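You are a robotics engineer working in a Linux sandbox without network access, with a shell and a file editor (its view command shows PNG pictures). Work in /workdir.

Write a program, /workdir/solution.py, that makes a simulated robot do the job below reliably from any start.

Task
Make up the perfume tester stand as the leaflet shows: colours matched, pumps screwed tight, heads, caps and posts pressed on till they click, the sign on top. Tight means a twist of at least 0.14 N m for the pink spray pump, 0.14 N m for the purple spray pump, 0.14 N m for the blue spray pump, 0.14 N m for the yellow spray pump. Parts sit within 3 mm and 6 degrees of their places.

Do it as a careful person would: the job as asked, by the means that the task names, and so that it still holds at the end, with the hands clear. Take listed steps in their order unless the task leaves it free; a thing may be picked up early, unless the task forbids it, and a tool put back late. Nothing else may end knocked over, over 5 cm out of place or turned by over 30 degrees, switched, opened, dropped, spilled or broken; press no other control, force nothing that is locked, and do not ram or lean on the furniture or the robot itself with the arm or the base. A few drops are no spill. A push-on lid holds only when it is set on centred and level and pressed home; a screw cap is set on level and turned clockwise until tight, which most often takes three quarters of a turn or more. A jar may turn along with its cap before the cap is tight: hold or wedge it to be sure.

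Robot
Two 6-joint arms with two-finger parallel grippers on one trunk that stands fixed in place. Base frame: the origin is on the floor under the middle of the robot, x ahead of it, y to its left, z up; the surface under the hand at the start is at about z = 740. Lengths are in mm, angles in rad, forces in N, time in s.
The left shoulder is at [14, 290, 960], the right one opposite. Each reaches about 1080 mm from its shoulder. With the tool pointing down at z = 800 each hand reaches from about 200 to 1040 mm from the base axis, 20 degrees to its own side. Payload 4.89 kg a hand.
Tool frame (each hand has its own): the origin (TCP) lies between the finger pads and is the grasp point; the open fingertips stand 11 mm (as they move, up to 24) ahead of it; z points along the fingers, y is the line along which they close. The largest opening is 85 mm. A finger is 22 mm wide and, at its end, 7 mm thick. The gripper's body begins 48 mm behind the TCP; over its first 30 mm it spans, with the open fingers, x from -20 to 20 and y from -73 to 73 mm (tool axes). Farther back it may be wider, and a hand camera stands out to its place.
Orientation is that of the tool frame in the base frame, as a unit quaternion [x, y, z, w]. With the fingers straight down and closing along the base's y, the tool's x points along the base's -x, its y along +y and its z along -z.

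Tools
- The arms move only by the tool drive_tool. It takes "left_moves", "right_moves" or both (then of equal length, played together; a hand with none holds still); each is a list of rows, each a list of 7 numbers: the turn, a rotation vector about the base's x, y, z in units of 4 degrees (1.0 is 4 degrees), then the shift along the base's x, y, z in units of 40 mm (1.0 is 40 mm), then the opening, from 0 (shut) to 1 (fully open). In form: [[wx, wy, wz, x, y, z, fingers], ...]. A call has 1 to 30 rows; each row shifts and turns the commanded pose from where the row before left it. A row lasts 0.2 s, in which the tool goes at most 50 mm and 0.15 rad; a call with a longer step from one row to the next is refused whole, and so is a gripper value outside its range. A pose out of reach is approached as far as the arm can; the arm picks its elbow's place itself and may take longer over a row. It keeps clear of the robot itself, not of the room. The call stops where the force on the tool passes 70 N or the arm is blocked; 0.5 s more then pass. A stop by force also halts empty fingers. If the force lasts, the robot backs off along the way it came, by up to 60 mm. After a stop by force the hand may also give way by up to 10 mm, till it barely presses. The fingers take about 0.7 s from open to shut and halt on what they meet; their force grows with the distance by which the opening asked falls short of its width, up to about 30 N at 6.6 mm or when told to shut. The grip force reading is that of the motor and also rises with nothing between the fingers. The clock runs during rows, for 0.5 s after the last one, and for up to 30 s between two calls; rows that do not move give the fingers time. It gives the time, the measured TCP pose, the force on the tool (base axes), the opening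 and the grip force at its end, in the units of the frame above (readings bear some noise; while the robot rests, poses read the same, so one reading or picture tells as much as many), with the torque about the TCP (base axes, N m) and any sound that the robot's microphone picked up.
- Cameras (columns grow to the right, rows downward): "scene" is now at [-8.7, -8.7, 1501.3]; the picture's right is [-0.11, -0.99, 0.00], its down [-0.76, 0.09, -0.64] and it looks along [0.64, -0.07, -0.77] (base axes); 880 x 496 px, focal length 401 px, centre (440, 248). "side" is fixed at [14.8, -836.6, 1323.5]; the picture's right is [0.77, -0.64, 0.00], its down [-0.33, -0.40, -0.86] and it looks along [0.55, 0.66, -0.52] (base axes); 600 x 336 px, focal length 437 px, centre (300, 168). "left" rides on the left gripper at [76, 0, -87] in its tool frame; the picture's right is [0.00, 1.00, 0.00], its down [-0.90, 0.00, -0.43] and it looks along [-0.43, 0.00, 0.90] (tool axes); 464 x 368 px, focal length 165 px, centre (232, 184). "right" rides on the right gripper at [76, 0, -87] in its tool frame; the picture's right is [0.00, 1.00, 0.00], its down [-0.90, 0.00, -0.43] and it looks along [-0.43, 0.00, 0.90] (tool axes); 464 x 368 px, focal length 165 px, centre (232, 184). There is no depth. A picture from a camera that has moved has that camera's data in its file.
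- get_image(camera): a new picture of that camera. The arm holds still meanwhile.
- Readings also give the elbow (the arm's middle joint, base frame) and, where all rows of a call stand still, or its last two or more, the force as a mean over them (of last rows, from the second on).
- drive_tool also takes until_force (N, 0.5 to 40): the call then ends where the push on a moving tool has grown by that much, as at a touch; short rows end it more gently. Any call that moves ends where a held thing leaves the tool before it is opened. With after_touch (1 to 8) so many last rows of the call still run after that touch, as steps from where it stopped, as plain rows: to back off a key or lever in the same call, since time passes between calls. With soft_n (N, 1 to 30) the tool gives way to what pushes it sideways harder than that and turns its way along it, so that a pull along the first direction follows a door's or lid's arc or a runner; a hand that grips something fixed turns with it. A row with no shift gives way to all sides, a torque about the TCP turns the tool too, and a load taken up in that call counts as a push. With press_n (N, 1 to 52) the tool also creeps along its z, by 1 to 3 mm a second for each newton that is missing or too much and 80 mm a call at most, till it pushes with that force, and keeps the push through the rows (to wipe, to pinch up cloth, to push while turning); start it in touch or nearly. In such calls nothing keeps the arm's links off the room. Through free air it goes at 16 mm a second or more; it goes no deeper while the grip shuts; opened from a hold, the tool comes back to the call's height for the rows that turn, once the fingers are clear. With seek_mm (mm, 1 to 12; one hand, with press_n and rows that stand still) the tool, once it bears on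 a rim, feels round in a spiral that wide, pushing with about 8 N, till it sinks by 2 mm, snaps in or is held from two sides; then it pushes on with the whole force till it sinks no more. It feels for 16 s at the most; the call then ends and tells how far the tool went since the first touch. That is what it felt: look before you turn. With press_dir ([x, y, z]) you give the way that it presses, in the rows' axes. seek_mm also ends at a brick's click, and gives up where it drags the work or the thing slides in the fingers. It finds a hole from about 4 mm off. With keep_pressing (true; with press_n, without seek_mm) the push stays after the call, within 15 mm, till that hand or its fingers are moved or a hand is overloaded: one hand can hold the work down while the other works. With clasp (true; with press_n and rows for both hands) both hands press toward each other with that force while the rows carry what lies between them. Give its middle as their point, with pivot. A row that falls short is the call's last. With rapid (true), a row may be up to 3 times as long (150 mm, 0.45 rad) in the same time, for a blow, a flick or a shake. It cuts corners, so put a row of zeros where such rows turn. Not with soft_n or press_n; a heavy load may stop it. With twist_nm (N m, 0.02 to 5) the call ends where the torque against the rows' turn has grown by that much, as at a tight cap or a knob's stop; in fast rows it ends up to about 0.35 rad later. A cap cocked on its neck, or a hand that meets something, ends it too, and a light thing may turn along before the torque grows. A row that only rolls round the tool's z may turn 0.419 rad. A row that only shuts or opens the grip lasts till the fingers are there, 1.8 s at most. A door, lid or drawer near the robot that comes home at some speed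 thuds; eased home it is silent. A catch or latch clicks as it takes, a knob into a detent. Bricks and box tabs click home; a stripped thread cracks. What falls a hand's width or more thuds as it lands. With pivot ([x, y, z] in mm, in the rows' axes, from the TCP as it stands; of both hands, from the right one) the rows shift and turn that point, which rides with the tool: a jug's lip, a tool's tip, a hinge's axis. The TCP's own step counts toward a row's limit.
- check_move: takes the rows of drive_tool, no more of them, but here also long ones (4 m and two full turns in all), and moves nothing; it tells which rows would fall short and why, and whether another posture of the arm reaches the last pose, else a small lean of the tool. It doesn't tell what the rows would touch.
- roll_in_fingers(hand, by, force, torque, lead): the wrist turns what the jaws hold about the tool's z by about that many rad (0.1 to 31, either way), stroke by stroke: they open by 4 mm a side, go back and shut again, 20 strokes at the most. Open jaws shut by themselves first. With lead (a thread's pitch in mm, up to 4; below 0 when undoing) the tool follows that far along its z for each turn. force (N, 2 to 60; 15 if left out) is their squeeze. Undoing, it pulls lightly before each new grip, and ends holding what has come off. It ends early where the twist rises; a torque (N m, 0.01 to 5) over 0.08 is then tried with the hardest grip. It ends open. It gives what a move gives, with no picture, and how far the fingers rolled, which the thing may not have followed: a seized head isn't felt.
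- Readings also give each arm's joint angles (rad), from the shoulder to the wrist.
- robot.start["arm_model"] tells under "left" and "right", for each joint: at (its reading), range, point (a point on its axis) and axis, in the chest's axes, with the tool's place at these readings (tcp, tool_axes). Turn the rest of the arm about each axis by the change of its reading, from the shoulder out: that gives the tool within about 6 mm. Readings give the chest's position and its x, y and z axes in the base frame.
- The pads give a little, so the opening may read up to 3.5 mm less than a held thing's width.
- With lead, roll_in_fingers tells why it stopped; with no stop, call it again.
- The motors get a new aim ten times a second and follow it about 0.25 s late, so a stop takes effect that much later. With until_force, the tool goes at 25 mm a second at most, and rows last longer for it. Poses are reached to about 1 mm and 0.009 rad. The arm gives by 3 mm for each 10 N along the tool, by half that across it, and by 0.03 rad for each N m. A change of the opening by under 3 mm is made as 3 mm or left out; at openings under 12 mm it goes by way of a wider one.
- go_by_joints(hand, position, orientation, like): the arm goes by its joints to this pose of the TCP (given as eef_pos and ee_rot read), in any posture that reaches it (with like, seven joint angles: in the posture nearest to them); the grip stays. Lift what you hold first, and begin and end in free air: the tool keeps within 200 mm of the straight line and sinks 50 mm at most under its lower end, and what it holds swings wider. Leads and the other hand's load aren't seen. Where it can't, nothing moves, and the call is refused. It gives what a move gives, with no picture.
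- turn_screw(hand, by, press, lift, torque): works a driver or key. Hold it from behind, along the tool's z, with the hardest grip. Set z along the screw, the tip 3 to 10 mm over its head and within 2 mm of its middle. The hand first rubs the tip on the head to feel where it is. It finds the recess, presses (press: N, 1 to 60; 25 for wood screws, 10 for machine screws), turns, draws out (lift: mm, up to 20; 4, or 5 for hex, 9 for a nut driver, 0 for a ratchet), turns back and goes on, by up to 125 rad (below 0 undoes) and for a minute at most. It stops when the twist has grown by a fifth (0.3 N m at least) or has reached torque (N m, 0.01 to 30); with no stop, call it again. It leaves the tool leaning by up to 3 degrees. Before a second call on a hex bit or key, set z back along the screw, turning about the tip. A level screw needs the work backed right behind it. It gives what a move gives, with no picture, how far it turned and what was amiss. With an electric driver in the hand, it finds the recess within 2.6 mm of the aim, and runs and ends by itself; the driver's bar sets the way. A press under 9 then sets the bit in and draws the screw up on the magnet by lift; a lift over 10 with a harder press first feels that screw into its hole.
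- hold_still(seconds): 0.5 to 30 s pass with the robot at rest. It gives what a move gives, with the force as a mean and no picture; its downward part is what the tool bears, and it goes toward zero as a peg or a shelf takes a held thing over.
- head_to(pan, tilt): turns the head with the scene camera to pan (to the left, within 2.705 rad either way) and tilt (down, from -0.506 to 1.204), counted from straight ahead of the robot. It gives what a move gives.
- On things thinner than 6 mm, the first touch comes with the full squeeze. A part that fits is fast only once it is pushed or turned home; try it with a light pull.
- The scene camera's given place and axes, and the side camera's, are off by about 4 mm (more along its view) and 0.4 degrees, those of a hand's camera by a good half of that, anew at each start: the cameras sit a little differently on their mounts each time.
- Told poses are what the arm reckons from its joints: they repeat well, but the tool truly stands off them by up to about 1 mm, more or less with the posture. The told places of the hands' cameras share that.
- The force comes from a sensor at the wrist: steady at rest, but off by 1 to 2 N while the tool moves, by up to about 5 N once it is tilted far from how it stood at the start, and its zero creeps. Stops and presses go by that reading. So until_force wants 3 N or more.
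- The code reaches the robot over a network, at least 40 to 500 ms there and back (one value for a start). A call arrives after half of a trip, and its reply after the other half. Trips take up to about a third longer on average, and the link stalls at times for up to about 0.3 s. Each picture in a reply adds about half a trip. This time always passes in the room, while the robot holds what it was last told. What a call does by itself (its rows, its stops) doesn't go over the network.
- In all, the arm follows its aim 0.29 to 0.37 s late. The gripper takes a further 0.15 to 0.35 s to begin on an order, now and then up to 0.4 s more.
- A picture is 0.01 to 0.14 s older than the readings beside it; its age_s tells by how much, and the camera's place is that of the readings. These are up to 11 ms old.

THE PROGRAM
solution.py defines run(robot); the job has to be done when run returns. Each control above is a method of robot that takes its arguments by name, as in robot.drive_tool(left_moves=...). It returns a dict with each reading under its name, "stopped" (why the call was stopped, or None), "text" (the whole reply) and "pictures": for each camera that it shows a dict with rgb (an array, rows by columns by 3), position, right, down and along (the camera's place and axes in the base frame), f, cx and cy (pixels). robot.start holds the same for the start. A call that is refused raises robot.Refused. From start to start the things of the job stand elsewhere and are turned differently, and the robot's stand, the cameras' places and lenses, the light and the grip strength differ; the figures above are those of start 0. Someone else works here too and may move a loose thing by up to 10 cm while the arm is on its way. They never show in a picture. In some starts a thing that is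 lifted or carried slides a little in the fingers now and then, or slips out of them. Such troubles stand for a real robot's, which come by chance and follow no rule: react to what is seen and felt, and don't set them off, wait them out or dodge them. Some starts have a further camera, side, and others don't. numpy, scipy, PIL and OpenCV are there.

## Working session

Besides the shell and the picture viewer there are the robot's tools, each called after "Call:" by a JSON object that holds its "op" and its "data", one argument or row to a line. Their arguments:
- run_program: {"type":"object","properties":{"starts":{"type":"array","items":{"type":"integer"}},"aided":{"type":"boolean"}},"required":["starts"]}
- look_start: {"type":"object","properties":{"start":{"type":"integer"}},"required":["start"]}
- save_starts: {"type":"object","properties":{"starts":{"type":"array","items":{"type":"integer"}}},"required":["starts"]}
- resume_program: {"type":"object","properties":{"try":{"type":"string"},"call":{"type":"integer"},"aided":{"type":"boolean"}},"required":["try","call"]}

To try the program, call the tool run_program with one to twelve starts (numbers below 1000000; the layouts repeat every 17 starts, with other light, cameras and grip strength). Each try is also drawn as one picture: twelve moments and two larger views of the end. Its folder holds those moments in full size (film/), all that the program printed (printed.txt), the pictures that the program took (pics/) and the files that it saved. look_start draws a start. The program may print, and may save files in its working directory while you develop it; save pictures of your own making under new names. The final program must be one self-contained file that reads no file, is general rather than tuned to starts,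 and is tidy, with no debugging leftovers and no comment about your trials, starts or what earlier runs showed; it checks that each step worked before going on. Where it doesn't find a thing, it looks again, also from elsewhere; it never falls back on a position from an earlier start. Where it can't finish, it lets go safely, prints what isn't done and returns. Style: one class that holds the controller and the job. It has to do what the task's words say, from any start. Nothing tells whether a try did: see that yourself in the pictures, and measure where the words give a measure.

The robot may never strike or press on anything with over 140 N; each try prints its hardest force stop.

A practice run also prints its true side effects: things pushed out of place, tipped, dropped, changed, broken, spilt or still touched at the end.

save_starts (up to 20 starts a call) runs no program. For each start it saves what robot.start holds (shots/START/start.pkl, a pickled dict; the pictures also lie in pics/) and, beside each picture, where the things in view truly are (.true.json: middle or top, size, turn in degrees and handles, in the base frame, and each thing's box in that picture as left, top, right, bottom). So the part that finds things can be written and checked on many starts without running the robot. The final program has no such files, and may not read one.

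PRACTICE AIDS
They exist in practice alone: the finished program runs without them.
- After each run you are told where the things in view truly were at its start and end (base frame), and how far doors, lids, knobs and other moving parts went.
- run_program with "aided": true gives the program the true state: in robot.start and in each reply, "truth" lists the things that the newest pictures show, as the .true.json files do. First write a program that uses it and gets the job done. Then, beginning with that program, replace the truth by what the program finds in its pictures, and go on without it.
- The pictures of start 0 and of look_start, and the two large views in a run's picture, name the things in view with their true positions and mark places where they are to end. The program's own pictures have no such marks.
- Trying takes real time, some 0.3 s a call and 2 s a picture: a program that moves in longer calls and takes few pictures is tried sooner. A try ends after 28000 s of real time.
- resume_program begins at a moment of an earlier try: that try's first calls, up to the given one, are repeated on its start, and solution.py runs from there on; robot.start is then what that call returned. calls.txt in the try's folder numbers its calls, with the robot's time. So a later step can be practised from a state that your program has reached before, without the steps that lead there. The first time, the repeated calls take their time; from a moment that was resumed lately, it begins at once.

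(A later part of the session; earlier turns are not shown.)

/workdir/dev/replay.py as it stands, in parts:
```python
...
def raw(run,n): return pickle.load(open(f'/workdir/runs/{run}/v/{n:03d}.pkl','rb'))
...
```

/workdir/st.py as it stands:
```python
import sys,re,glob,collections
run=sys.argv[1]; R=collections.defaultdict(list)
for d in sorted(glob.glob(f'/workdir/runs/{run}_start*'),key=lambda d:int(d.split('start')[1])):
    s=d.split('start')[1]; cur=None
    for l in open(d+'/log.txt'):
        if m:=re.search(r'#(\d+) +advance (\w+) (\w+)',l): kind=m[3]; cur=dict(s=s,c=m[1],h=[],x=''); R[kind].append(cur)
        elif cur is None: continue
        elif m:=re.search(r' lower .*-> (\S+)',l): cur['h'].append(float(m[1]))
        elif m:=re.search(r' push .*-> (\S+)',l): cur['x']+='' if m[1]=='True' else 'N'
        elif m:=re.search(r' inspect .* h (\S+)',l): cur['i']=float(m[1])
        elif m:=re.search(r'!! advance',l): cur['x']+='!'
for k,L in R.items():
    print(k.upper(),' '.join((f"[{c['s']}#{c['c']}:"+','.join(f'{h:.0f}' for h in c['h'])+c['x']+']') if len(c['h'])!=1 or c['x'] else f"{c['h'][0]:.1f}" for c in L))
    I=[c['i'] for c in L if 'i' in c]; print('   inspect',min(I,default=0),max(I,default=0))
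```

Call:
{"op": "run_program", "data": {
  "starts": [13,31,33,17,18,19,20,21,22,23,24,26],
  "aided": true
}}

```text
start 13: the program ran to its end; ended at 1510 s after 651 calls; force stops 0; side effects: none; picture: runs/015_start13/film.png
truly, at the start (base frame, mm): tester stand middle [435.0, -109.0, 755.0], turned -90.0 degrees; pink perfume bottle middle [564.0, 24.0, 782.0], turned 86.0 degrees; purple perfume bottle middle [402.0, 120.0, 782.0], turned -159.0 degrees; blue perfume bottle middle [683.0, 214.0, 782.0], turned 92.0 degrees; yellow perfume bottle middle [734.0, 300.0, 782.0], turned -41.0 degrees; scent sign middle [723.0, -1.0, 765.0], turned 78.0 degrees; pink spray pump middle [580.0, -109.0, 755.0], turned 107.0 degrees; pink spray head middle [639.0, -163.0, 748.0], turned -57.0 degrees; pink dust cap middle [397.0, -363.0, 756.0], turned -121.0 degrees; purple spray pump middle [863.0, -423.0, 755.0], turned 97.0 degrees; purple spray head middle [838.0, -332.0, 748.0], turned -127.0 degrees; purple dust cap middle [597.0, -299.0, 756.0], turned -87.0 degrees; blue spray pump middle [757.0, -460.0, 755.0], turned -21.0 degrees; blue spray head middle [563.0, -183.0, 748.0], turned 161.0 degrees; blue dust cap middle [501.0, -396.0, 756.0], turned -5.0 degrees; yellow spray pump middle [763.0, -195.0, 755.0], turned -12.0 degrees
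truly, at the end (base frame, mm): tester stand middle [435.0, -109.0, 755.0], turned -91.0 degrees; pink perfume bottle middle [413.0, -4.0, 790.0], turned 89.0 degrees; purple perfume bottle middle [412.0, -73.0, 790.0], turned 90.0 degrees; blue perfume bottle middle [411.0, -144.0, 790.0], turned -91.0 degrees; yellow perfume bottle middle [410.0, -214.0, 790.0], turned -90.0 degrees; scent sign middle [484.0, -111.0, 910.0], turned 89.0 degrees; pink spray pump middle [413.0, -4.0, 809.0], turned -179.0 degrees; pink spray head middle [413.0, -4.0, 857.0], turned -96.0 degrees; pink dust cap middle [413.0, -4.0, 855.0], turned -146.0 degrees; purple spray pump middle [412.0, -73.0, 809.0], turned -179.0 degrees; purple spray head middle [412.0, -73.0, 856.0], turned -172.0 degrees; purple dust cap middle [412.0, -73.0, 855.0], turned -125.0 degrees; blue spray pump middle [411.0, -144.0, 809.0], turned -86.0 degrees; blue spray head middle [411.0, -144.0, 856.0], turned 156.0 degrees; blue dust cap middle [411.0, -144.0, 855.0], turned 51.0 degrees; yellow spray pump middle [410.0, -214.0, 809.0], turned -68.0 degrees
blue bottle: stopped in row 9 (left hand): the held thing left the tool; the commanded pose is now the measured one
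blue pump: the arm doesn't get there
blue pump: the arm doesn't get there
purple head: it sits askew in the fingers
The stand is made up.

start 31: the program ran to its end; ended at 1563 s after 557 calls; force stops 0; side effects: none; picture: runs/015_start31/film.png
truly, at the start (base frame, mm): tester stand middle [615.0, -104.0, 755.0], turned -5.0 degrees; pink perfume bottle middle [592.0, 135.0, 782.0], turned -112.0 degrees; purple perfume bottle middle [624.0, 243.0, 782.0], turned 1.0 degrees; blue perfume bottle middle [790.0, 60.0, 782.0], turned 82.0 degrees; yellow perfume bottle middle [514.0, 33.0, 782.0], turned 140.0 degrees; scent sign middle [850.0, 65.0, 765.0], turned 87.0 degrees; pink spray pump middle [849.0, -238.0, 755.0], turned -82.0 degrees; pink spray head middle [565.0, -228.0, 748.0], turned 12.0 degrees; pink dust cap middle [703.0, -238.0, 756.0], turned 96.0 degrees; purple spray pump middle [794.0, -142.0, 755.0], turned 58.0 degrees; purple spray head middle [678.0, -397.0, 748.0], turned 146.0 degrees; purple dust cap middle [895.0, -455.0, 756.0], turned -119.0 degrees; blue spray pump middle [527.0, -386.0, 755.0], turned -48.0 degrees; blue spray head middle [946.0, -340.0, 748.0], turned 37.0 degrees; blue dust cap middle [651.0, -247.0, 756.0], turned -66.0 degrees; yellow spray pump middle [543.0, -487.0, 755.0], turned 18.0 degrees
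truly, at the end (base frame, mm): tester stand middle [615.0, -104.0, 755.0], turned -5.0 degrees; pink perfume bottle middle [508.0, -118.0, 790.0], turned 176.0 degrees; purple perfume bottle middle [578.0, -124.0, 790.0], turned -4.0 degrees; blue perfume bottle middle [647.0, -130.0, 790.0], turned 86.0 degrees; yellow perfume bottle middle [717.0, -137.0, 790.0], turned 85.0 degrees; scent sign middle [618.0, -55.0, 910.0], turned 175.0 degrees; pink spray pump middle [508.0, -118.0, 809.0], turned 177.0 degrees; pink spray head middle [508.0, -118.0, 856.0], turned 56.0 degrees; pink dust cap middle [508.0, -118.0, 855.0], turned -170.0 degrees; purple spray pump middle [578.0, -124.0, 809.0], turned 85.0 degrees; purple spray head middle [578.0, -124.0, 856.0], turned -122.0 degrees; purple dust cap middle [578.0, -124.0, 855.0], turned -88.0 degrees; blue spray pump middle [647.0, -130.0, 809.0], turned -106.0 degrees; blue spray head middle [647.0, -130.0, 856.0], turned -140.0 degrees; blue dust cap middle [647.0, -130.0, 855.0], turned -116.0 degrees; yellow spray pump middle [717.0, -137.0, 809.0], turned -92.0 degrees
The stand is made up.

start 33: the program ran to its end; ended at 1373 s after 457 calls; force stops 0; side effects: none; picture: runs/015_start33/film.png
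truly, at the start (base frame, mm): tester stand middle [678.0, 11.0, 755.0], turned 176.0 degrees; pink perfume bottle middle [567.0, 392.0, 782.0], turned -90.0 degrees; purple perfume bottle middle [925.0, 138.0, 782.0], turned -112.0 degrees; blue perfume bottle middle [703.0, 500.0, 782.0], turned -144.0 degrees; yellow perfume bottle middle [640.0, 325.0, 782.0], turned -32.0 degrees; scent sign middle [872.0, -25.0, 765.0], turned 92.0 degrees; pink spray pump middle [927.0, -371.0, 755.0], turned 39.0 degrees; pink spray head middle [635.0, -424.0, 748.0], turned 137.0 degrees; pink dust cap middle [840.0, -460.0, 756.0], turned 152.0 degrees; purple spray pump middle [870.0, -251.0, 755.0], turned -77.0 degrees; purple spray head middle [626.0, -306.0, 748.0], turned -134.0 degrees; purple dust cap middle [925.0, -167.0, 756.0], turned -34.0 degrees; blue spray pump middle [666.0, -221.0, 755.0], turned -100.0 degrees; blue spray head middle [835.0, -505.0, 748.0], turned 133.0 degrees; blue dust cap middle [706.0, -316.0, 756.0], turned 84.0 degrees; yellow spray pump middle [594.0, -217.0, 755.0], turned -104.0 degrees
truly, at the end (base frame, mm): tester stand middle [678.0, 11.0, 755.0], turned 176.0 degrees; pink perfume bottle middle [784.0, 28.0, 790.0], turned 177.0 degrees; purple perfume bottle middle [715.0, 32.0, 790.0], turned -94.0 degrees; blue perfume bottle middle [645.0, 38.0, 790.0], turned -93.0 degrees; yellow perfume bottle middle [575.0, 43.0, 790.0], turned -94.0 degrees; scent sign middle [550.0, 233.0, 765.0], turned 14.0 degrees; pink spray pump middle [784.0, 28.0, 809.0], turned 154.0 degrees; pink spray head middle [635.0, -424.0, 748.0], turned 137.0 degrees; pink dust cap middle [840.0, -460.0, 756.0], turned 152.0 degrees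; purple spray head middle [626.0, -306.0, 748.0], turned -134.0 degrees; purple dust cap middle [522.0, -267.0, 756.0], turned -112.0 degrees; blue spray pump middle [645.0, 38.0, 809.0], turned -107.0 degrees; blue spray head middle [835.0, -505.0, 748.0], turned 133.0 degrees; blue dust cap middle [706.0, -316.0, 756.0], turned 84.0 degrees; yellow spray pump middle [575.0, 43.0, 809.0], turned -146.0 degrees; yellow spray head middle [764.0, -149.0, 748.0], turned 73.0 degrees
pink bottle: stopped in row 3 (left hand): the held thing left the tool; the commanded pose is now the measured one
pink bottle: it doesn't go in
pink bottle: it doesn't go in
yellow pump: it has moved
purple pump: there is no way to take it
purple pump: there is no way to take it
purple pump: there is no way to take it
purple pump: there is no way to take it
purple pump: there is no way to take it
purple pump: there is no way to take it
purple pump: there is no way to take it
purple pump: there is no way to take it
purple pump: there is no way to take it
purple pump: there is no way to take it
Not done: purple pump, pink head, purple head, blue head, yellow head, pink cap, purple cap, blue cap, yellow cap, the post, the post, the sign

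start 17: the program ran to its end; ended at 1551 s after 556 calls; force stops 0; side effects: none; picture: runs/015_start17/film.png
truly, at the start (base frame, mm): tester stand middle [540.0, -130.0, 755.0], turned 104.0 degrees; pink perfume bottle middle [534.0, 92.0, 782.0], turned -8.0 degrees; purple perfume bottle middle [797.0, 362.0, 782.0], turned -41.0 degrees; blue perfume bottle middle [543.0, 329.0, 782.0], turned -146.0 degrees; yellow perfume bottle middle [508.0, 169.0, 782.0], turned 57.0 degrees; scent sign middle [688.0, 145.0, 765.0], turned -179.0 degrees; pink spray pump middle [477.0, -445.0, 755.0], turned 67.0 degrees; pink spray head middle [463.0, -344.0, 748.0], turned 118.0 degrees; pink dust cap middle [786.0, -382.0, 756.0], turned -77.0 degrees; purple spray pump middle [616.0, -464.0, 755.0], turned 93.0 degrees; purple spray head middle [539.0, -323.0, 748.0], turned 175.0 degrees; purple dust cap middle [611.0, -341.0, 756.0], turned 123.0 degrees; blue spray pump middle [833.0, -88.0, 755.0], turned 109.0 degrees; blue dust cap middle [659.0, -605.0, 756.0], turned 32.0 degrees; yellow spray pump middle [726.0, -185.0, 755.0], turned 59.0 degrees; yellow spray head middle [530.0, -578.0, 748.0], turned -155.0 degrees
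truly, at the end (base frame, mm): tester stand middle [540.0, -129.0, 755.0], turned 104.0 degrees; pink perfume bottle middle [588.0, -225.0, 790.0], turned 15.0 degrees; purple perfume bottle middle [572.0, -157.0, 790.0], turned 15.0 degrees; blue perfume bottle middle [554.0, -90.0, 790.0], turned -164.0 degrees; yellow perfume bottle middle [538.0, -21.0, 790.0], turned 14.0 degrees; scent sign middle [494.0, -141.0, 910.0], turned 104.0 degrees; pink spray pump middle [588.0, -225.0, 809.0], turned -134.0 degrees; pink spray head middle [588.0, -225.0, 856.0], turned -68.0 degrees; pink dust cap middle [588.0, -225.0, 855.0], turned -151.0 degrees; purple spray pump middle [572.0, -157.0, 809.0], turned -176.0 degrees; purple dust cap middle [572.0, -157.0, 855.0], turned -89.0 degrees; blue spray pump middle [554.0, -90.0, 809.0], turned -163.0 degrees; blue dust cap middle [554.0, -90.0, 855.0], turned -123.0 degrees; yellow spray pump middle [538.0, -21.0, 809.0], turned -171.0 degrees; yellow spray head middle [538.0, -21.0, 856.0], turned -112.0 degrees; yellow dust cap middle [538.0, -21.0, 855.0], turned 174.0 degrees
The stand is made up.

start 18: the program ran to its end; ended at 1320 s after 555 calls; force stops 0; side effects: none; picture: runs/015_start18/film.png
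truly, at the start (base frame, mm): tester stand middle [621.0, 43.0, 755.0], turned -90.0 degrees; pink perfume bottle middle [746.0, 243.0, 782.0], turned -89.0 degrees; purple perfume bottle middle [475.0, 251.0, 782.0], turned -101.0 degrees; blue perfume bottle middle [557.0, 465.0, 782.0], turned 142.0 degrees; yellow perfume bottle middle [681.0, 489.0, 782.0], turned 73.0 degrees; scent sign middle [760.0, 26.0, 765.0], turned 99.0 degrees; pink spray pump middle [481.0, -172.0, 755.0], turned -33.0 degrees; pink spray head middle [650.0, -192.0, 748.0], turned 75.0 degrees; pink dust cap middle [868.0, -293.0, 756.0], turned 19.0 degrees; purple spray pump middle [711.0, -294.0, 793.0], turned 105.0 degrees; purple spray head middle [494.0, 26.0, 748.0], turned 145.0 degrees; purple dust cap middle [470.0, -299.0, 756.0], turned 163.0 degrees; blue spray pump middle [547.0, -483.0, 755.0], turned -9.0 degrees; blue spray head middle [519.0, -52.0, 748.0], turned -45.0 degrees; blue dust cap middle [587.0, -272.0, 756.0], turned 22.0 degrees; yellow spray pump middle [628.0, -353.0, 755.0], turned -79.0 degrees
truly, at the end (base frame, mm): tester stand middle [621.0, 43.0, 755.0], turned -90.0 degrees; pink perfume bottle middle [596.0, 148.0, 790.0], turned -88.0 degrees; purple perfume bottle middle [597.0, 78.0, 790.0], turned 90.0 degrees; blue perfume bottle middle [597.0, 8.0, 790.0], turned 92.0 degrees; yellow perfume bottle middle [598.0, -62.0, 790.0], turned 1.0 degrees; scent sign middle [669.0, 44.0, 910.0], turned 91.0 degrees; pink spray pump middle [596.0, 148.0, 809.0], turned -159.0 degrees; pink spray head middle [596.0, 148.0, 856.0], turned 103.0 degrees; pink dust cap middle [596.0, 148.0, 855.0], turned -74.0 degrees; purple spray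 pump middle [597.0, 78.0, 809.0], turned 45.0 degrees; purple spray head middle [597.0, 78.0, 856.0], turned -148.0 degrees; purple dust cap middle [597.0, 78.0, 855.0], turned -63.0 degrees; blue spray pump middle [597.0, 8.0, 809.0], turned -105.0 degrees; blue spray head middle [597.0, 8.0, 856.0], turned -113.0 degrees; blue dust cap middle [597.0, 8.0, 855.0], turned 25.0 degrees; yellow spray pump middle [598.0, -62.0, 809.0], turned -85.0 degrees
The stand is made up.

start 19: the program ran to its end; ended at 1598 s after 650 calls; force stops 0; side effects: none; picture: runs/015_start19/film.png
truly, at the start (base frame, mm): tester stand middle [662.0, -50.0, 755.0], turned -90.0 degrees; pink perfume bottle middle [830.0, 130.0, 782.0], turned 81.0 degrees; purple perfume bottle middle [541.0, 197.0, 782.0], turned 79.0 degrees; blue perfume bottle middle [554.0, 118.0, 782.0], turned 37.0 degrees; yellow perfume bottle middle [651.0, 182.0, 782.0], turned 45.0 degrees; scent sign middle [836.0, -51.0, 765.0], turned 127.0 degrees; pink spray pump middle [555.0, -52.0, 754.0], turned -10.0 degrees; pink spray head middle [574.0, -398.0, 748.0], turned -43.0 degrees; pink dust cap middle [542.0, -261.0, 756.0], turned 40.0 degrees; purple spray pump middle [783.0, -225.0, 755.0], turned -45.0 degrees; purple spray head middle [913.0, -276.0, 748.0], turned -179.0 degrees; purple dust cap middle [675.0, -367.0, 756.0], turned -83.0 degrees; blue spray pump middle [539.0, 18.0, 754.0], turned 160.0 degrees; blue spray head middle [608.0, -328.0, 748.0], turned -95.0 degrees; blue dust cap middle [564.0, -489.0, 756.0], turned -98.0 degrees; yellow spray pump middle [676.0, -271.0, 755.0], turned -62.0 degrees
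truly, at the end (base frame, mm): tester stand middle [662.0, -50.0, 755.0], turned -90.0 degrees; pink perfume bottle middle [638.0, 55.0, 790.0], turned -89.0 degrees; purple perfume bottle middle [638.0, -15.0, 790.0], turned -90.0 degrees; blue perfume bottle middle [638.0, -85.0, 790.0], turned 2.0 degrees; yellow perfume bottle middle [638.0, -155.0, 790.0], turned -89.0 degrees; scent sign middle [710.0, -51.0, 910.0], turned -90.0 degrees; pink spray pump middle [638.0, 55.0, 809.0], turned 138.0 degrees; pink spray head middle [638.0, 55.0, 856.0], turned -61.0 degrees; pink dust cap middle [638.0, 55.0, 855.0], turned 5.0 degrees; purple spray pump middle [638.0, -15.0, 809.0], turned -142.0 degrees; purple spray head middle [638.0, -15.0, 856.0], turned 80.0 degrees; purple dust cap middle [638.0, -15.0, 855.0], turned -46.0 degrees; blue spray pump middle [638.0, -85.0, 809.0], turned -171.0 degrees; blue spray head middle [638.0, -85.0, 856.0], turned -75.0 degrees; blue dust cap middle [638.0, -85.0, 855.0], turned -4.0 degrees; yellow spray pump middle [638.0, -155.0, 809.0], turned 101.0 degrees
yellow pump: it has moved
blue pump: the stand isn't where it was
blue pump: the stand isn't where it was
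blue pump: the stand isn't where it was
The stand is made up.

start 20: the program ran to its end; ended at 1348 s after 510 calls; force stops 0; side effects: none; picture: runs/015_start20/film.png
truly, at the start (base frame, mm): tester stand middle [661.0, -84.0, 755.0], turned -90.0 degrees; pink perfume bottle middle [949.0, 255.0, 782.0], turned 93.0 degrees; purple perfume bottle middle [578.0, 305.0, 782.0], turned 80.0 degrees; blue perfume bottle middle [550.0, 126.0, 782.0], turned -92.0 degrees; yellow perfume bottle middle [795.0, 360.0, 782.0], turned 123.0 degrees; scent sign middle [847.0, -46.0, 765.0], turned -112.0 degrees; pink spray pump middle [788.0, -580.0, 755.0], turned -69.0 degrees; pink spray head middle [571.0, -491.0, 748.0], turned 90.0 degrees; pink dust cap middle [534.0, -11.0, 756.0], turned -152.0 degrees; purple spray pump middle [699.0, -463.0, 755.0], turned -152.0 degrees; purple spray head middle [594.0, -607.0, 748.0], turned -178.0 degrees; purple dust cap middle [855.0, -429.0, 756.0], turned -174.0 degrees; blue spray pump middle [530.0, -195.0, 755.0], turned -133.0 degrees; blue spray head middle [831.0, -361.0, 748.0], turned 42.0 degrees; blue dust cap middle [697.0, -377.0, 756.0], turned -54.0 degrees; yellow spray pump middle [625.0, -285.0, 755.0], turned -54.0 degrees
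truly, at the end (base frame, mm): tester stand middle [661.0, -84.0, 755.0], turned -90.0 degrees; pink perfume bottle middle [637.0, 22.0, 790.0], turned 1.0 degrees; purple perfume bottle middle [638.0, -48.0, 790.0], turned 90.0 degrees; blue perfume bottle middle [637.0, -118.0, 790.0], turned -89.0 degrees; yellow perfume bottle middle [637.0, -188.0, 790.0], turned 0.0 degrees; scent sign middle [847.0, -46.0, 765.0], turned -112.0 degrees; pink spray pump middle [637.0, 22.0, 809.0], turned 163.0 degrees; pink spray head middle [637.0, 22.0, 856.0], turned -14.0 degrees; pink dust cap middle [534.0, -11.0, 756.0], turned -152.0 degrees; purple spray pump middle [638.0, -48.0, 809.0], turned 164.0 degrees; purple spray head middle [638.0, -48.0, 856.0], turned -53.0 degrees; purple dust cap middle [855.0, -429.0, 756.0], turned -174.0 degrees; blue spray pump middle [637.0, -118.0, 809.0], turned 162.0 degrees; blue spray head middle [639.0, -118.0, 862.0], turned 173.0 degrees; blue dust cap middle [697.0, -377.0, 756.0], turned -54.0 degrees; yellow spray pump middle [637.0, -188.0, 809.0], turned -163.0 degrees
blue head: it isn't on its seat
blue head: it isn't on its seat
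blue head: it isn't on its seat
blue head: it isn't on its seat
blue head: it isn't on its seat
blue head: it isn't on its seat
Not done: blue head, pink cap, purple cap, blue cap, yellow cap, the post, the post, the sign

start 21: the program ran to its end; ended at 1464 s after 543 calls; force stops 0; side effects: none; picture: runs/015_start21/film.png
truly, at the start (base frame, mm): tester stand middle [586.0, -85.0, 755.0], turned -92.0 degrees; pink perfume bottle middle [625.0, 151.0, 782.0], turned 34.0 degrees; purple perfume bottle middle [592.0, 456.0, 782.0], turned -78.0 degrees; blue perfume bottle middle [813.0, 222.0, 782.0], turned 64.0 degrees; yellow perfume bottle middle [483.0, 167.0, 782.0], turned 157.0 degrees; scent sign middle [726.0, -89.0, 765.0], turned -109.0 degrees; pink spray pump middle [691.0, -552.0, 755.0], turned 29.0 degrees; pink spray head middle [592.0, -360.0, 748.0], turned 126.0 degrees; pink dust cap middle [503.0, -439.0, 756.0], turned 12.0 degrees; purple spray pump middle [711.0, -482.0, 755.0], turned 14.0 degrees; purple spray head middle [482.0, -79.0, 748.0], turned -138.0 degrees; purple dust cap middle [527.0, -541.0, 756.0], turned -109.0 degrees; blue spray pump middle [409.0, -42.0, 755.0], turned 40.0 degrees; blue spray head middle [556.0, -469.0, 748.0], turned 101.0 degrees; blue dust cap middle [464.0, -143.0, 756.0], turned -161.0 degrees; yellow spray pump middle [523.0, -293.0, 755.0], turned 153.0 degrees
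truly, at the end (base frame, mm): tester stand middle [586.0, -85.0, 755.0], turned -92.0 degrees; pink perfume bottle middle [565.0, 22.0, 790.0], turned 88.0 degrees; purple perfume bottle middle [564.0, -50.0, 790.0], turned 178.0 degrees; blue perfume bottle middle [561.0, -118.0, 790.0], turned -1.0 degrees; yellow perfume bottle middle [559.0, -189.0, 790.0], turned -2.0 degrees; scent sign middle [635.0, -86.0, 910.0], turned -92.0 degrees; pink spray pump middle [565.0, 22.0, 809.0], turned 180.0 degrees; pink dust cap middle [565.0, 22.0, 855.0], turned -159.0 degrees; purple spray pump middle [564.0, -50.0, 809.0], turned 178.0 degrees; purple spray head middle [564.0, -50.0, 856.0], turned -168.0 degrees; purple dust cap middle [564.0, -50.0, 855.0], turned -18.0 degrees; blue spray pump middle [561.0, -118.0, 809.0], turned -177.0 degrees; blue dust cap middle [561.0, -118.0, 855.0], turned -129.0 degrees; yellow spray pump middle [559.0, -189.0, 809.0], turned -107.0 degrees; yellow spray head middle [559.0, -189.0, 856.0], turned -31.0 degrees; yellow dust cap middle [559.0, -189.0, 855.0], turned -95.0 degrees
The stand is made up.

start 22: the program ran to its end; ended at 1472 s after 576 calls; force stops 0; side effects: none; picture: runs/015_start22/film.png
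truly, at the start (base frame, mm): tester stand middle [583.0, 10.0, 755.0], turned -64.0 degrees; pink perfume bottle middle [775.0, 395.0, 782.0], turned -133.0 degrees; purple perfume bottle middle [581.0, 253.0, 782.0], turned 126.0 degrees; blue perfume bottle middle [495.0, 400.0, 782.0], turned 34.0 degrees; yellow perfume bottle middle [560.0, 538.0, 782.0], turned 85.0 degrees; scent sign middle [784.0, -13.0, 765.0], turned -71.0 degrees; pink spray pump middle [551.0, -369.0, 755.0], turned -111.0 degrees; pink spray head middle [615.0, -414.0, 748.0], turned -6.0 degrees; pink dust cap middle [429.0, -144.0, 756.0], turned 94.0 degrees; purple spray pump middle [487.0, -244.0, 755.0], turned 77.0 degrees; purple spray head middle [648.0, -519.0, 748.0], turned -133.0 degrees; purple dust cap middle [612.0, -307.0, 756.0], turned 85.0 degrees; blue spray pump middle [486.0, -370.0, 755.0], turned -98.0 degrees; blue spray head middle [650.0, -190.0, 748.0], turned -84.0 degrees; blue dust cap middle [555.0, -220.0, 756.0], turned -130.0 degrees; yellow spray pump middle [831.0, -452.0, 755.0], turned -162.0 degrees
truly, at the end (base frame, mm): tester stand middle [583.0, 10.0, 755.0], turned -64.0 degrees; pink perfume bottle middle [515.0, 93.0, 790.0], turned -154.0 degrees; purple perfume bottle middle [546.0, 31.0, 790.0], turned -153.0 degrees; blue perfume bottle middle [577.0, -32.0, 790.0], turned -63.0 degrees; yellow perfume bottle middle [607.0, -96.0, 790.0], turned 27.0 degrees; scent sign middle [627.0, 31.0, 910.0], turned -64.0 degrees; pink spray pump middle [515.0, 93.0, 809.0], turned -152.0 degrees; pink dust cap middle [515.0, 93.0, 855.0], turned -178.0 degrees; purple spray pump middle [546.0, 31.0, 809.0], turned -134.0 degrees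; purple dust cap middle [546.0, 31.0, 855.0], turned 111.0 degrees; blue spray pump middle [577.0, -32.0, 809.0], turned -69.0 degrees; blue dust cap middle [577.0, -32.0, 855.0], turned -180.0 degrees; yellow spray pump middle [607.0, -96.0, 809.0], turned -135.0 degrees; yellow dust cap middle [607.0, -96.0, 855.0], turned -119.0 degrees; brass post middle [573.0, 139.0, 830.0], turned -165.0 degrees; brass post middle [679.0, -77.0, 830.0], turned -158.0 degrees
blue pump: it has moved
blue pump: it sits askew in the fingers
blue pump: it sits askew in the fingers
The stand is made up.

start 23: the program ran to its end; ended at 1735 s after 635 calls; force stops 0; side effects: none; picture: runs/015_start23/film.png
truly, at the start (base frame, mm): tester stand middle [706.0, -164.0, 755.0], turned -78.0 degrees; pink perfume bottle middle [616.0, 310.0, 782.0], turned -113.0 degrees; purple perfume bottle middle [704.0, 89.0, 782.0], turned 18.0 degrees; blue perfume bottle middle [575.0, -118.0, 782.0], turned -74.0 degrees; yellow perfume bottle middle [534.0, 80.0, 782.0], turned -51.0 degrees; scent sign middle [879.0, 27.0, 765.0], turned -84.0 degrees; pink spray pump middle [556.0, -301.0, 755.0], turned -78.0 degrees; pink spray head middle [600.0, -397.0, 748.0], turned -52.0 degrees; pink dust cap middle [852.0, -220.0, 756.0], turned 40.0 degrees; purple spray pump middle [500.0, -612.0, 755.0], turned -81.0 degrees; purple spray head middle [834.0, -321.0, 748.0], turned -44.0 degrees; purple dust cap middle [830.0, -566.0, 756.0], turned 125.0 degrees; blue spray pump middle [910.0, -581.0, 755.0], turned 148.0 degrees; blue spray head middle [708.0, -584.0, 748.0], turned -179.0 degrees; blue dust cap middle [501.0, -161.0, 756.0], turned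 -139.0 degrees; yellow spray pump middle [528.0, -411.0, 755.0], turned 33.0 degrees
truly, at the end (base frame, mm): tester stand middle [706.0, -164.0, 755.0], turned -78.0 degrees; pink perfume bottle middle [662.0, -65.0, 790.0], turned -168.0 degrees; purple perfume bottle middle [675.0, -134.0, 790.0], turned 102.0 degrees; blue perfume bottle middle [690.0, -203.0, 790.0], turned -78.0 degrees; yellow perfume bottle middle [703.0, -272.0, 790.0], turned -167.0 degrees; scent sign middle [753.0, -155.0, 910.0], turned 101.0 degrees; pink spray pump middle [662.0, -65.0, 809.0], turned -163.0 degrees; pink spray head middle [662.0, -65.0, 856.0], turned 122.0 degrees; pink dust cap middle [662.0, -65.0, 855.0], turned 43.0 degrees; purple spray pump middle [675.0, -134.0, 809.0], turned -145.0 degrees; purple spray head middle [675.0, -134.0, 856.0], turned 71.0 degrees; purple dust cap middle [675.0, -134.0, 855.0], turned -126.0 degrees; blue spray pump middle [690.0, -203.0, 809.0], turned -166.0 degrees; blue dust cap middle [690.0, -203.0, 855.0], turned -46.0 degrees; yellow spray pump middle [703.0, -272.0, 809.0], turned -153.0 degrees; yellow dust cap middle [703.0, -272.0, 855.0], turned -75.0 degrees
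pink cap: it has moved
the sign: the arm doesn't get there
The stand is made up.

start 24: the program ran to its end; ended at 1490 s after 604 calls; force stops 0; side effects: none; picture: runs/015_start24/film.png
truly, at the start (base frame, mm): tester stand middle [538.0, -38.0, 755.0], turned -87.0 degrees; pink perfume bottle middle [517.0, 325.0, 782.0], turned 91.0 degrees; purple perfume bottle middle [479.0, 158.0, 782.0], turned -66.0 degrees; blue perfume bottle middle [675.0, 2.0, 782.0], turned -144.0 degrees; yellow perfume bottle middle [455.0, 222.0, 782.0], turned 110.0 degrees; scent sign middle [735.0, 198.0, 765.0], turned -87.0 degrees; pink spray pump middle [784.0, -390.0, 755.0], turned 134.0 degrees; pink spray head middle [394.0, -111.0, 748.0], turned 146.0 degrees; pink dust cap middle [472.0, -440.0, 756.0], turned -53.0 degrees; purple spray pump middle [590.0, -588.0, 755.0], turned 6.0 degrees; purple spray head middle [581.0, -366.0, 748.0], turned -58.0 degrees; purple dust cap middle [586.0, -227.0, 756.0], turned -13.0 degrees; blue spray pump middle [482.0, -250.0, 755.0], turned 48.0 degrees; blue spray head middle [587.0, -441.0, 748.0], turned -91.0 degrees; blue dust cap middle [733.0, -103.0, 756.0], turned -28.0 degrees; yellow spray pump middle [760.0, -259.0, 755.0], turned -136.0 degrees
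truly, at the end (base frame, mm): tester stand middle [538.0, -38.0, 755.0], turned -87.0 degrees; pink perfume bottle middle [508.0, 65.0, 790.0], turned 4.0 degrees; purple perfume bottle middle [512.0, -4.0, 790.0], turned -86.0 degrees; blue perfume bottle middle [516.0, -74.0, 790.0], turned -175.0 degrees; yellow perfume bottle middle [520.0, -144.0, 790.0], turned 94.0 degrees; scent sign middle [586.0, -35.0, 910.0], turned 93.0 degrees; pink spray pump middle [508.0, 65.0, 809.0], turned -160.0 degrees; pink spray head middle [508.0, 65.0, 856.0], turned -71.0 degrees; pink dust cap middle [508.0, 65.0, 855.0], turned -160.0 degrees; purple spray pump middle [512.0, -4.0, 809.0], turned -174.0 degrees; purple spray head middle [512.0, -4.0, 856.0], turned -54.0 degrees; purple dust cap middle [512.0, -4.0, 855.0], turned -137.0 degrees; blue spray pump middle [516.0, -74.0, 809.0], turned -157.0 degrees; blue spray head middle [516.0, -74.0, 856.0], turned -12.0 degrees; blue dust cap middle [516.0, -74.0, 855.0], turned -68.0 degrees; yellow spray pump middle [520.0, -144.0, 809.0], turned -156.0 degrees
pink head: it has moved
The stand is made up.

start 26: the program ran to its end; ended at 1724 s after 792 calls; force stops 0; side effects: none; picture: runs/015_start26/film.png
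truly, at the start (base frame, mm): tester stand middle [473.0, -118.0, 755.0], turned -101.0 degrees; pink perfume bottle middle [429.0, 175.0, 782.0], turned -84.0 degrees; purple perfume bottle middle [460.0, 239.0, 782.0], turned -146.0 degrees; blue perfume bottle middle [552.0, 181.0, 782.0], turned 16.0 degrees; yellow perfume bottle middle [685.0, 83.0, 782.0], turned 6.0 degrees; scent sign middle [653.0, -83.0, 765.0], turned -72.0 degrees; pink spray pump middle [501.0, -479.0, 755.0], turned 118.0 degrees; pink spray head middle [413.0, -427.0, 748.0], turned -130.0 degrees; pink dust cap middle [478.0, -374.0, 756.0], turned -115.0 degrees; purple spray pump middle [704.0, -433.0, 755.0], turned 88.0 degrees; purple spray head middle [437.0, -480.0, 748.0], turned 0.0 degrees; purple dust cap middle [535.0, -314.0, 756.0], turned -161.0 degrees; blue spray pump middle [712.0, -294.0, 755.0], turned -37.0 degrees; blue spray head middle [440.0, -591.0, 748.0], turned 104.0 degrees; blue dust cap middle [347.0, -438.0, 756.0], turned -62.0 degrees; yellow spray pump middle [690.0, -562.0, 755.0], turned 57.0 degrees
truly, at the end (base frame, mm): tester stand middle [474.0, -118.0, 755.0], turned -101.0 degrees; pink perfume bottle middle [469.0, -11.0, 790.0], turned -101.0 degrees; purple perfume bottle middle [456.0, -80.0, 790.0], turned 79.0 degrees; blue perfume bottle middle [443.0, -148.0, 790.0], turned -101.0 degrees; yellow perfume bottle middle [430.0, -217.0, 790.0], turned 79.0 degrees; scent sign middle [520.0, -126.0, 910.0], turned -101.0 degrees; pink spray pump middle [469.0, -11.0, 810.0], turned -126.0 degrees; pink spray head middle [469.0, -11.0, 856.0], turned -42.0 degrees; pink dust cap middle [469.0, -11.0, 856.0], turned -41.0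 degrees; purple spray pump middle [456.0, -80.0, 809.0], turned 172.0 degrees; purple spray head middle [456.0, -80.0, 856.0], turned -172.0 degrees; purple dust cap middle [456.0, -80.0, 855.0], turned -13.0 degrees; blue spray pump middle [443.0, -148.0, 809.0], turned 155.0 degrees; blue spray head middle [443.0, -148.0, 856.0], turned 121.0 degrees; blue dust cap middle [443.0, -148.0, 855.0], turned 93.0 degrees; yellow spray pump middle [430.0, -217.0, 809.0], turned 140.0 degrees
the post: it doesn't go in
the post: it doesn't go in
the post: it has moved
The stand is made up.
```

```bash
cd /workdir; python st.py 015; grep -h END runs/015_*/log.txt | cut -c1-60; grep -n 'advance' runs/015_start33/log.txt | cut -c1-170
```

```text
BOTTLE 0.2 0.1 [13#93:!] [13#108:] -0.1 [13#146:] 0.1 0.2 -0.8 -0.1 -0.0 0.0 0.0 0.0 -0.2 0.2 -0.3 0.2 0.0 -0.7 -0.9 -1.4 0.3 -0.1 -0.2 0.1 0.0 0.0 -0.0 0.2 0.0 0.3 -0.5 -0.6 0.0 -0.2 -0.5 -0.2 -0.1 -0.1 -0.2 -0.1 -0.3 -0.1 -0.1 -0.1 -0.1 [33#44:!] [33#56:14,14,14,14,14,14,13,14,14,14,14,14,14,14,13,14,14,14,14,14,14,13!] [33#127:14,14,14,14,14,14,14,14,14,14,14,14,14,14,14,14,13,14,13,14,14,13!] [33#198:] 0.0 0.7 -0.1 0.1
   inspect -0.49 2.5
PUMP 8.5 9.0 [13#250:!] [13#268:!] [13#275:] 9.8 [13#313:] 9.4 10.3 9.7 9.8 9.9 10.4 10.2 9.1 9.7 [19#130:!] 9.4 [19#169:] [19#188:!] [19#202:] [19#211:!] [19#215:] [19#224:] [19#232:!] [19#246:] 9.2 8.4 [19#305:] 10.3 10.7 10.2 [20#194:] 10.3 [20#244:] 10.4 10.5 10.4 10.6 10.4 [22#134:!] 10.9 11.1 [22#204:!] [22#218:!] [22#221:] 11.2 11.3 8.3 8.3 8.4 [23#223:] 9.2 8.6 8.8 [24#199:] 10.1 [24#248:] 8.8 8.3 9.0 8.2 [26#227:] 9.8 9.4 9.1 8.4 8.3 [33#289:!] 8.9 9.1 [33#358:] 9.2 [33#408:] [33#427:] [33#445:!] [33#446:!] [33#447:!] [33#448:!] [33#449:!] [33#450:!] [33#451:!] [33#452:!] [33#453:!] [33#454:!]
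   inspect -1.02 1.68
HEAD 5.2 [13#388:!] 3.1 4.5 4.1 5.0 6.6 5.1 5.2 5.7 6.3 [18#311:7N] 4.2 5.2 6.1 5.4 5.8 5.2 6.0 [20#349:5N!] [20#380:] [20#413:!] [20#417:] [20#427:!] [20#431:] [20#440:!] [20#444:] [20#453:!] [20#458:] [20#467:!] [20#471:] 5.3 5.9 4.8 5.5 4.6 5.8 6.2 5.2 6.2 6.4 5.4 [23#326:6N] 6.2 [24#298:!] 5.9 5.8 6.3 [24#385:6N] [26#277:3N] 4.9 5.3 5.2 5.4 6.1 5.7 3.5
   inspect -1.64 3.35
CAP 0.9 [13#496:5,1] [13#523:6,1] 1.8 2.0 [17#390:6,2] [17#418:6,2] 1.8 1.9 2.5 1.9 1.8 [19#466:6,2] 1.8 1.7 2.0 1.8 [21#390:6,2] 1.7 2.1 [22#397:6,2] 1.8 1.6 2.0 [23#392:!] [23#398:7,2] 2.0 [23#451:5,2] 1.7 1.9 1.6 1.7 2.0 2.0 [26#421:6,2] 1.8 [26#476:6,2] 2.1 2.0 1.9 1.7
   inspect -0.34 4.05
POST 0.5 0.6 0.2 -0.1 0.1 0.6 0.5 1.1 0.4 0.1 0.4 0.3 [23#505:19,19,19,19,19,19,19,19,19,19,19,19,19,19,19,19,-0] -2.5 0.1 0.7 [26#506:19,19,19,19,19,18,19,19,18,18,18,18,18,18,18,18,18,18,18,18,18,18!] [26#590:18,18,18,18,18,18,18,18,18,18,18,18,18,18,18,18,18,18,17,17,18,18!] [26#661:] -0.1 [26#691:!] [26#694:] 1.0 0.5 [31#493:0N]
   inspect -1.7 0.05
SIGN [13#625:22,-0] [17#527:19,22,-0] -0.5 -0.3 -0.4 -0.4 [23#607:!] [23#620:21,-1] 1.8 -0.5 -0.3
   inspect -1.23 2.23
1510.1 #651 END real 2185 cpu 177
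1550.4 #556 END real 2234 cpu 102
1320.0 #555 END real 1958 cpu 110
1598.2 #650 END real 2298 cpu 136
1348.3 #510 END real 1795 cpu 105
1463.3 #543 END real 2079 cpu 98
1471.4 #576 END real 2098 cpu 102
1735.2 #635 END real 2512 cpu 150
1490.3 #604 END real 2170 cpu 122
1723.9 #792 END real 2497 cpu 124
1563.2 #557 END real 2229 cpu 98
1372.7 #457 END real 1948 cpu 173
87:  96.3 #44 advance pink bottle plan(pink bottle left cost=1.3 w=36 lean=-0 at=[566.35 390.26 808.63]z[ 0.  0. -1.]y3.9)
106: 132.4 #55 !! advance RuntimeError('stopped in row 3 (left hand): the held thing left the tool; the commanded pose is now the measured one')
109: 134.0 #56 advance pink bottle None
210: 287.0 #126 !! advance RuntimeError("it doesn't go in")
213: 288.4 #127 advance pink bottle None
314: 440.1 #197 !! advance RuntimeError("it doesn't go in")
317: 441.7 #198 advance pink bottle None
328: 459.5 #205 advance blue bottle plan(blue bottle left cost=1.3 w=36 lean=-0 at=[701.64 499.91 808.63]z[ 0. -0. -1.]y-48.0)
369: 501.0 #226 advance yellow bottle plan(yellow bottle left cost=1.3 w=36 lean=-0 at=[638.47 324.89 808.63]z[ 0.  0. -1.]y61.8)
410: 542.3 #247 advance purple bottle plan(purple bottle left cost=2.5 w=36 lean=-15 at=[921.3  138.6  811.13]z[ 0.25 -0.08 -0.97]y-17.2)
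453: 584.3 #268 advance pink bottle plan(pink bottle left cost=8.6 w=36 lean=-15 at=[738.38 160.86 811.33]z[ 0.23  0.11 -0.97]y25.4)
494: 626.3 #289 advance yellow pump plan(yellow pump right cost=6.0 w=29.4 lean=-60 at=[ 584.05 -255.17  770.18]z[ 0.12  0.49 -0.87]y-103.3)
510: 645.9 #295 !! advance RuntimeError('it has moved')
514: 648.2 #296 advance blue pump plan(blue pump right cost=6.7 w=29.4 lean=-60 at=[ 660.19 -259.39  770.18]z[ 0.07  0.5  -0.87]y-97.7)
576: 807.8 #327 advance yellow pump plan(yellow pump right cost=8.1 w=29.4 lean=-60 at=[ 574.6  -342.41  770.18]z[ 0.1   0.49 -0.87]y-101.3)
640: 971.1 #358 advance pink pump plan(pink pump right RELAY cost=6.9 w=29.4 lean=-90 at=[ 947.84 -352.95  766.59]z[ 0.  0. -1.]y41.7)
668:1021.4 #376 advance pink pump plan(pink pump left cost=5.2 w=29.4 lean=-45 at=[515.83 273.66 766.94]z[ 0.27 -0.6  -0.75]y114.2)
732:1181.9 #408 advance purple pump plan(the sign right RELAY cost=3.5 w=18 lean=-0 at=[872.39 -53.6  788.13]z[ 0. -0. -1.]y91.6)
764:1241.0 #427 advance purple pump plan(purple cap right RELAY cost=3.1 w=27.4 lean=-15 at=[ 921.6  -168.39  777.44]z[ 0.26  0.04 -0.97]y9.7)
792:1294.6 #445 advance purple pump None
793:1294.6 #445 !! advance RuntimeError('there is no way to take it')
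797:1301.7 #446 advance purple pump None
798:1301.7 #446 !! advance RuntimeError('there is no way to take it')
802:1309.0 #447 advance purple pump None
803:1309.0 #447 !! advance RuntimeError('there is no way to take it')
807:1316.5 #448 advance purple pump None
808:1316.5 #448 !! advance RuntimeError('there is no way to take it')
812:1323.8 #449 advance purple pump None
813:1323.8 #449 !! advance RuntimeError('there is no way to take it')
817:1330.9 #450 advance purple pump None
818:1330.9 #450 !! advance RuntimeError('there is no way to take it')
822:1338.2 #451 advance purple pump None
823:1338.2 #451 !! advance RuntimeError('there is no way to take it')
827:1345.5 #452 advance purple pump None
828:1345.5 #452 !! advance RuntimeError('there is no way to take it')
832:1352.8 #453 advance purple pump None
833:1352.8 #453 !! advance RuntimeError('there is no way to take it')
837:1360.0 #454 advance purple pump None
838:1360.0 #454 !! advance RuntimeError('there is no way to take it')
```

View /workdir/runs/015_start33/film.png

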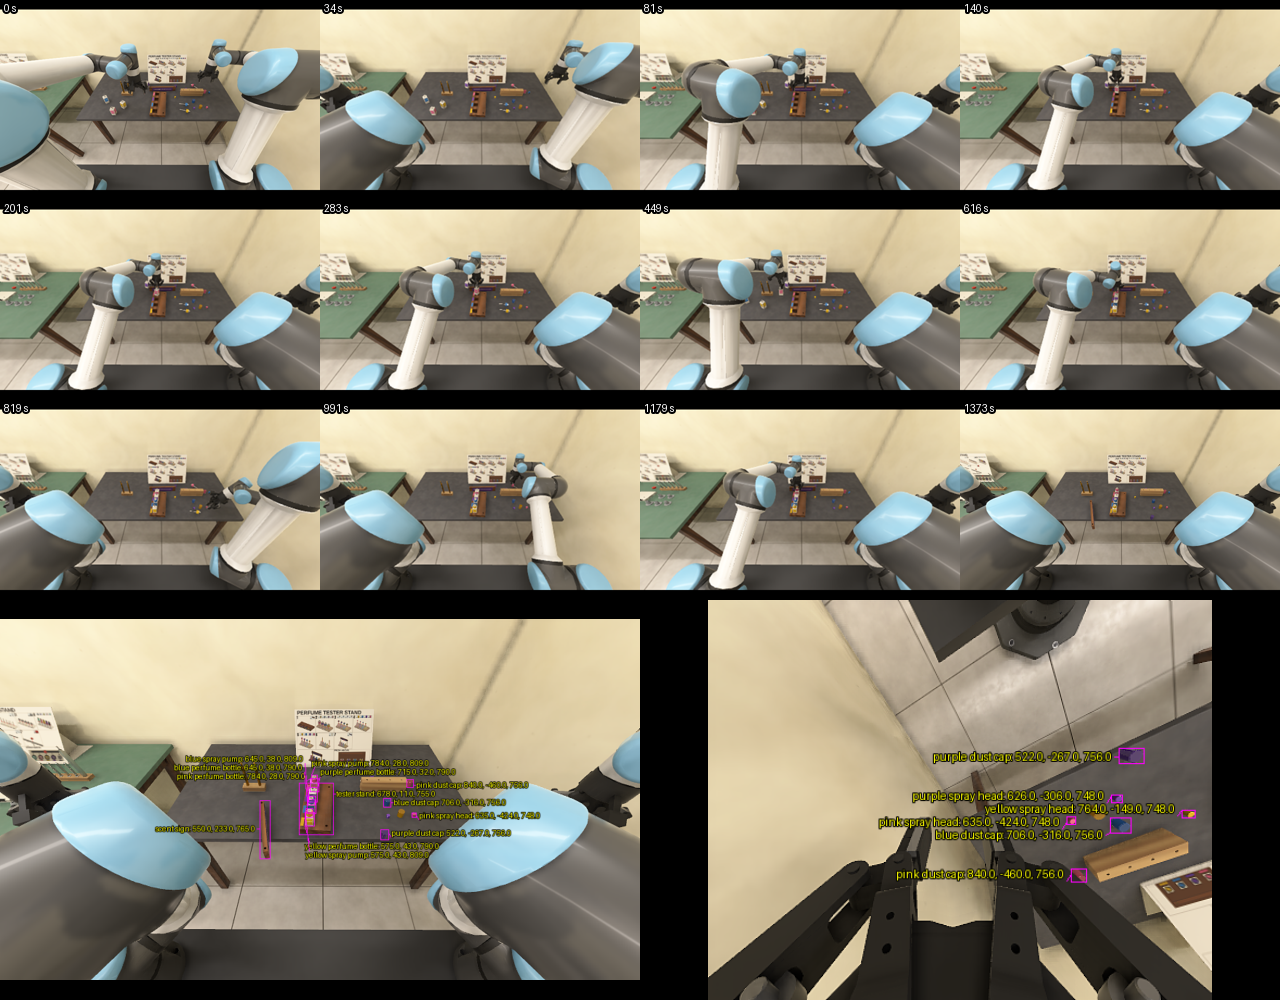

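```bash
cd /workdir; export OMP_NUM_THREADS=1; cat dev/plan2d.py; cat dev/simplan.py; cat dev/mkstates.py; ls runs/015_start33/v | tail -3; python - <<'E'
import sys; sys.path[:0]=['/workdir/dev']
from chk import *
import glob
n=int(sorted(glob.glob('/workdir/runs/015_start33/v/*.pkl'))[-1][-7:-4])
d=raw('015_start33',n)
for k,c,F,kn,m in d['things']:
    if F is not None and not m: print(k,c,F[:3,3].round(),F[:3,2].round(2),np.degrees(np.arctan2(-F[0,1],F[1,1])).round(),kn)
E
```

```text
import sys; sys.path[:0]=['/workdir/dev']
from why import *
COL=dict(pink=(180,105,255),purple=(200,50,130),blue=(255,120,0),yellow=(0,200,230))
def draw2(job,s=0.62):
    im=np.full((int(720*s),int(1300*s),3),255,np.uint8)
    for t in job.things[::-1] if False else job.things:
        if not t.known: continue
        for b in t.shape.bodies:
            p=placed(t.frame,b.corners)[:,:2]; q=np.c_[600-p[:,1],1020-p[:,0]]*s
            cv2.polylines(im,[cv2.convexHull(q.round().astype('i4'))],True,COL.get(t.colour,(60,60,60)),1,cv2.LINE_AA)
    return im
if __name__=='__main__':
    ims=[]
    for s in sys.argv[1:]:
        im=draw2(upto(int(s),'pump')); cv2.putText(im,s,(5,20),0,.7,(0,0,0),2); ims.append(im)
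    mont(ims,'/workdir/view/a.png',2)
import sys; sys.path[:0]=['/workdir/dev']
from replay import *
def state(s):
    job=newjob(f'start{s}'); d=pickle.load(open(f'/workdir/dev/state{s}.pkl','rb'))
    for t,(k,c,F,kn) in zip(job.things,d['things']): t.frame,t.known=F,kn
    job.pockets=d['pockets']
    return job
def lean(p): T=p.hold.tool; return round(np.degrees(np.arctan2(-T[0,2],-T[2,2])))
def sim(s):
    job=state(s); out={}; t0=time.process_time()
    for t in job.undone():
        if not t.known: t.done=True; out.setdefault('unk',[]).append(t.name)
    job.travel=lambda h,T:None; job.look=lambda h:None; job.measure_load=lambda *a,**k:True; job.drive=lambda *a,**k:False
    while parts:=job.due():
        job.daring=min(p.tries for p in parts)/2
        part,plan=job.choose(parts); o=out.setdefault(part.kind[:2],[]); part.tries+=1
        if not plan: o.append(f'NONE({part.name}{part.frame[:2,3].round()})'); part.done=True; continue
        h=plan.hand; h.held=plan.part; h.load=inv(plan.hold.tool); h.origin=plan.grasp@h.load; plan.part.known=False; h.opening=0
        for k in job.hands: k.parked=k is not h
        job.reading[h.name+'_gripper_width']=plan.hold.width-.9
        seat=job.goal_for(h,job.seat_of(part)) if plan.direct else None
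        tag='' if seat is not None else 'R' if plan.part is part else f'M({plan.part.name})'
        o.append(f"{tag}{h.name[0]}{plan.cost:.0f}/{lean(plan)}"+('T' if plan.hold.width<5 else '')+(f'~{np.degrees(np.arcsin(plan.grasp[2,1])):.0f}' if abs(plan.grasp[2,1])>.1 else ''))
        if seat is None: job.set_down(h); o[-1]+='' if norm(plan.part.frame-h.origin)>1 else 'BACK'
        else: h.held=None; part.frame,part.mounted,part.known,part.done=job.seat_of(part),True,True,True
    return s,' | '.join(k+': '+' '.join(o) for k,o in out.items()),f'{time.process_time()-t0:.0f}s'
if __name__=='__main__':
    import multiprocessing as mp
    with mp.Pool(2) as p:
        for r in p.imap(sim,[int(a) for a in sys.argv[1:]] or range(13)): print(*r,flush=True)
import sys; sys.path[:0]=['/workdir/dev']
from replay import *
def one(run):
    job=bearings(run)
    pickle.dump(dict(things=[(t.kind,t.colour,t.frame,t.known) for t in job.things],pockets=job.pockets),open(f'/workdir/dev/state{run.split("start")[1]}.pkl','wb'))
    return run,*report(job)
if __name__=='__main__':
    import multiprocessing as mp
    with mp.Pool(2) as p:
        for r in p.imap(one,sys.argv[1:] or RUNS): print(*r,flush=True)
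085.pkl
086.jpg
086.pkl
leaflet None [1020.  -94.  741.] [0. 0. 1.] 0.0 True
stand None [677.  11. 740.] [-0.  0.  1.] 176.0 True
rack None [ 810. -315.  740.] [-0. -0.  1.] -90.0 True
block None [810. 331. 740.] [0. 0. 1.] 90.0 True
sign None [551. 232. 740.] [0. 0. 1.] 14.0 True
post None [810. 299. 766.] [0. 0. 1.] 79.0 True
post None [808. 360. 765.] [0. 0. 1.] 86.0 True
pump purple [ 873. -262.  755.] [ 0.23 -0.97  0.  ] -77.0 True
cap pink [ 841. -459.  740.] [0. 0. 1.] 8.0 True
cap purple [ 522. -266.  800.] [0.01 0.   1.  ] -68.0 False
cap blue [ 706. -317.  740.] [0. 0. 1.] -179.0 True
cap yellow [ 638. -366.  740.] [0. 0. 1.] -50.0 True
head pink [ 635. -425.  740.] [0. 0. 1.] 138.0 True
head purple [ 626. -307.  740.] [-0. -0.  1.] -130.0 True
head blue [ 835. -505.  740.] [0. 0. 1.] 17.0 True
head yellow [ 764. -148.  740.] [0. 0. 1.] 29.0 True
```

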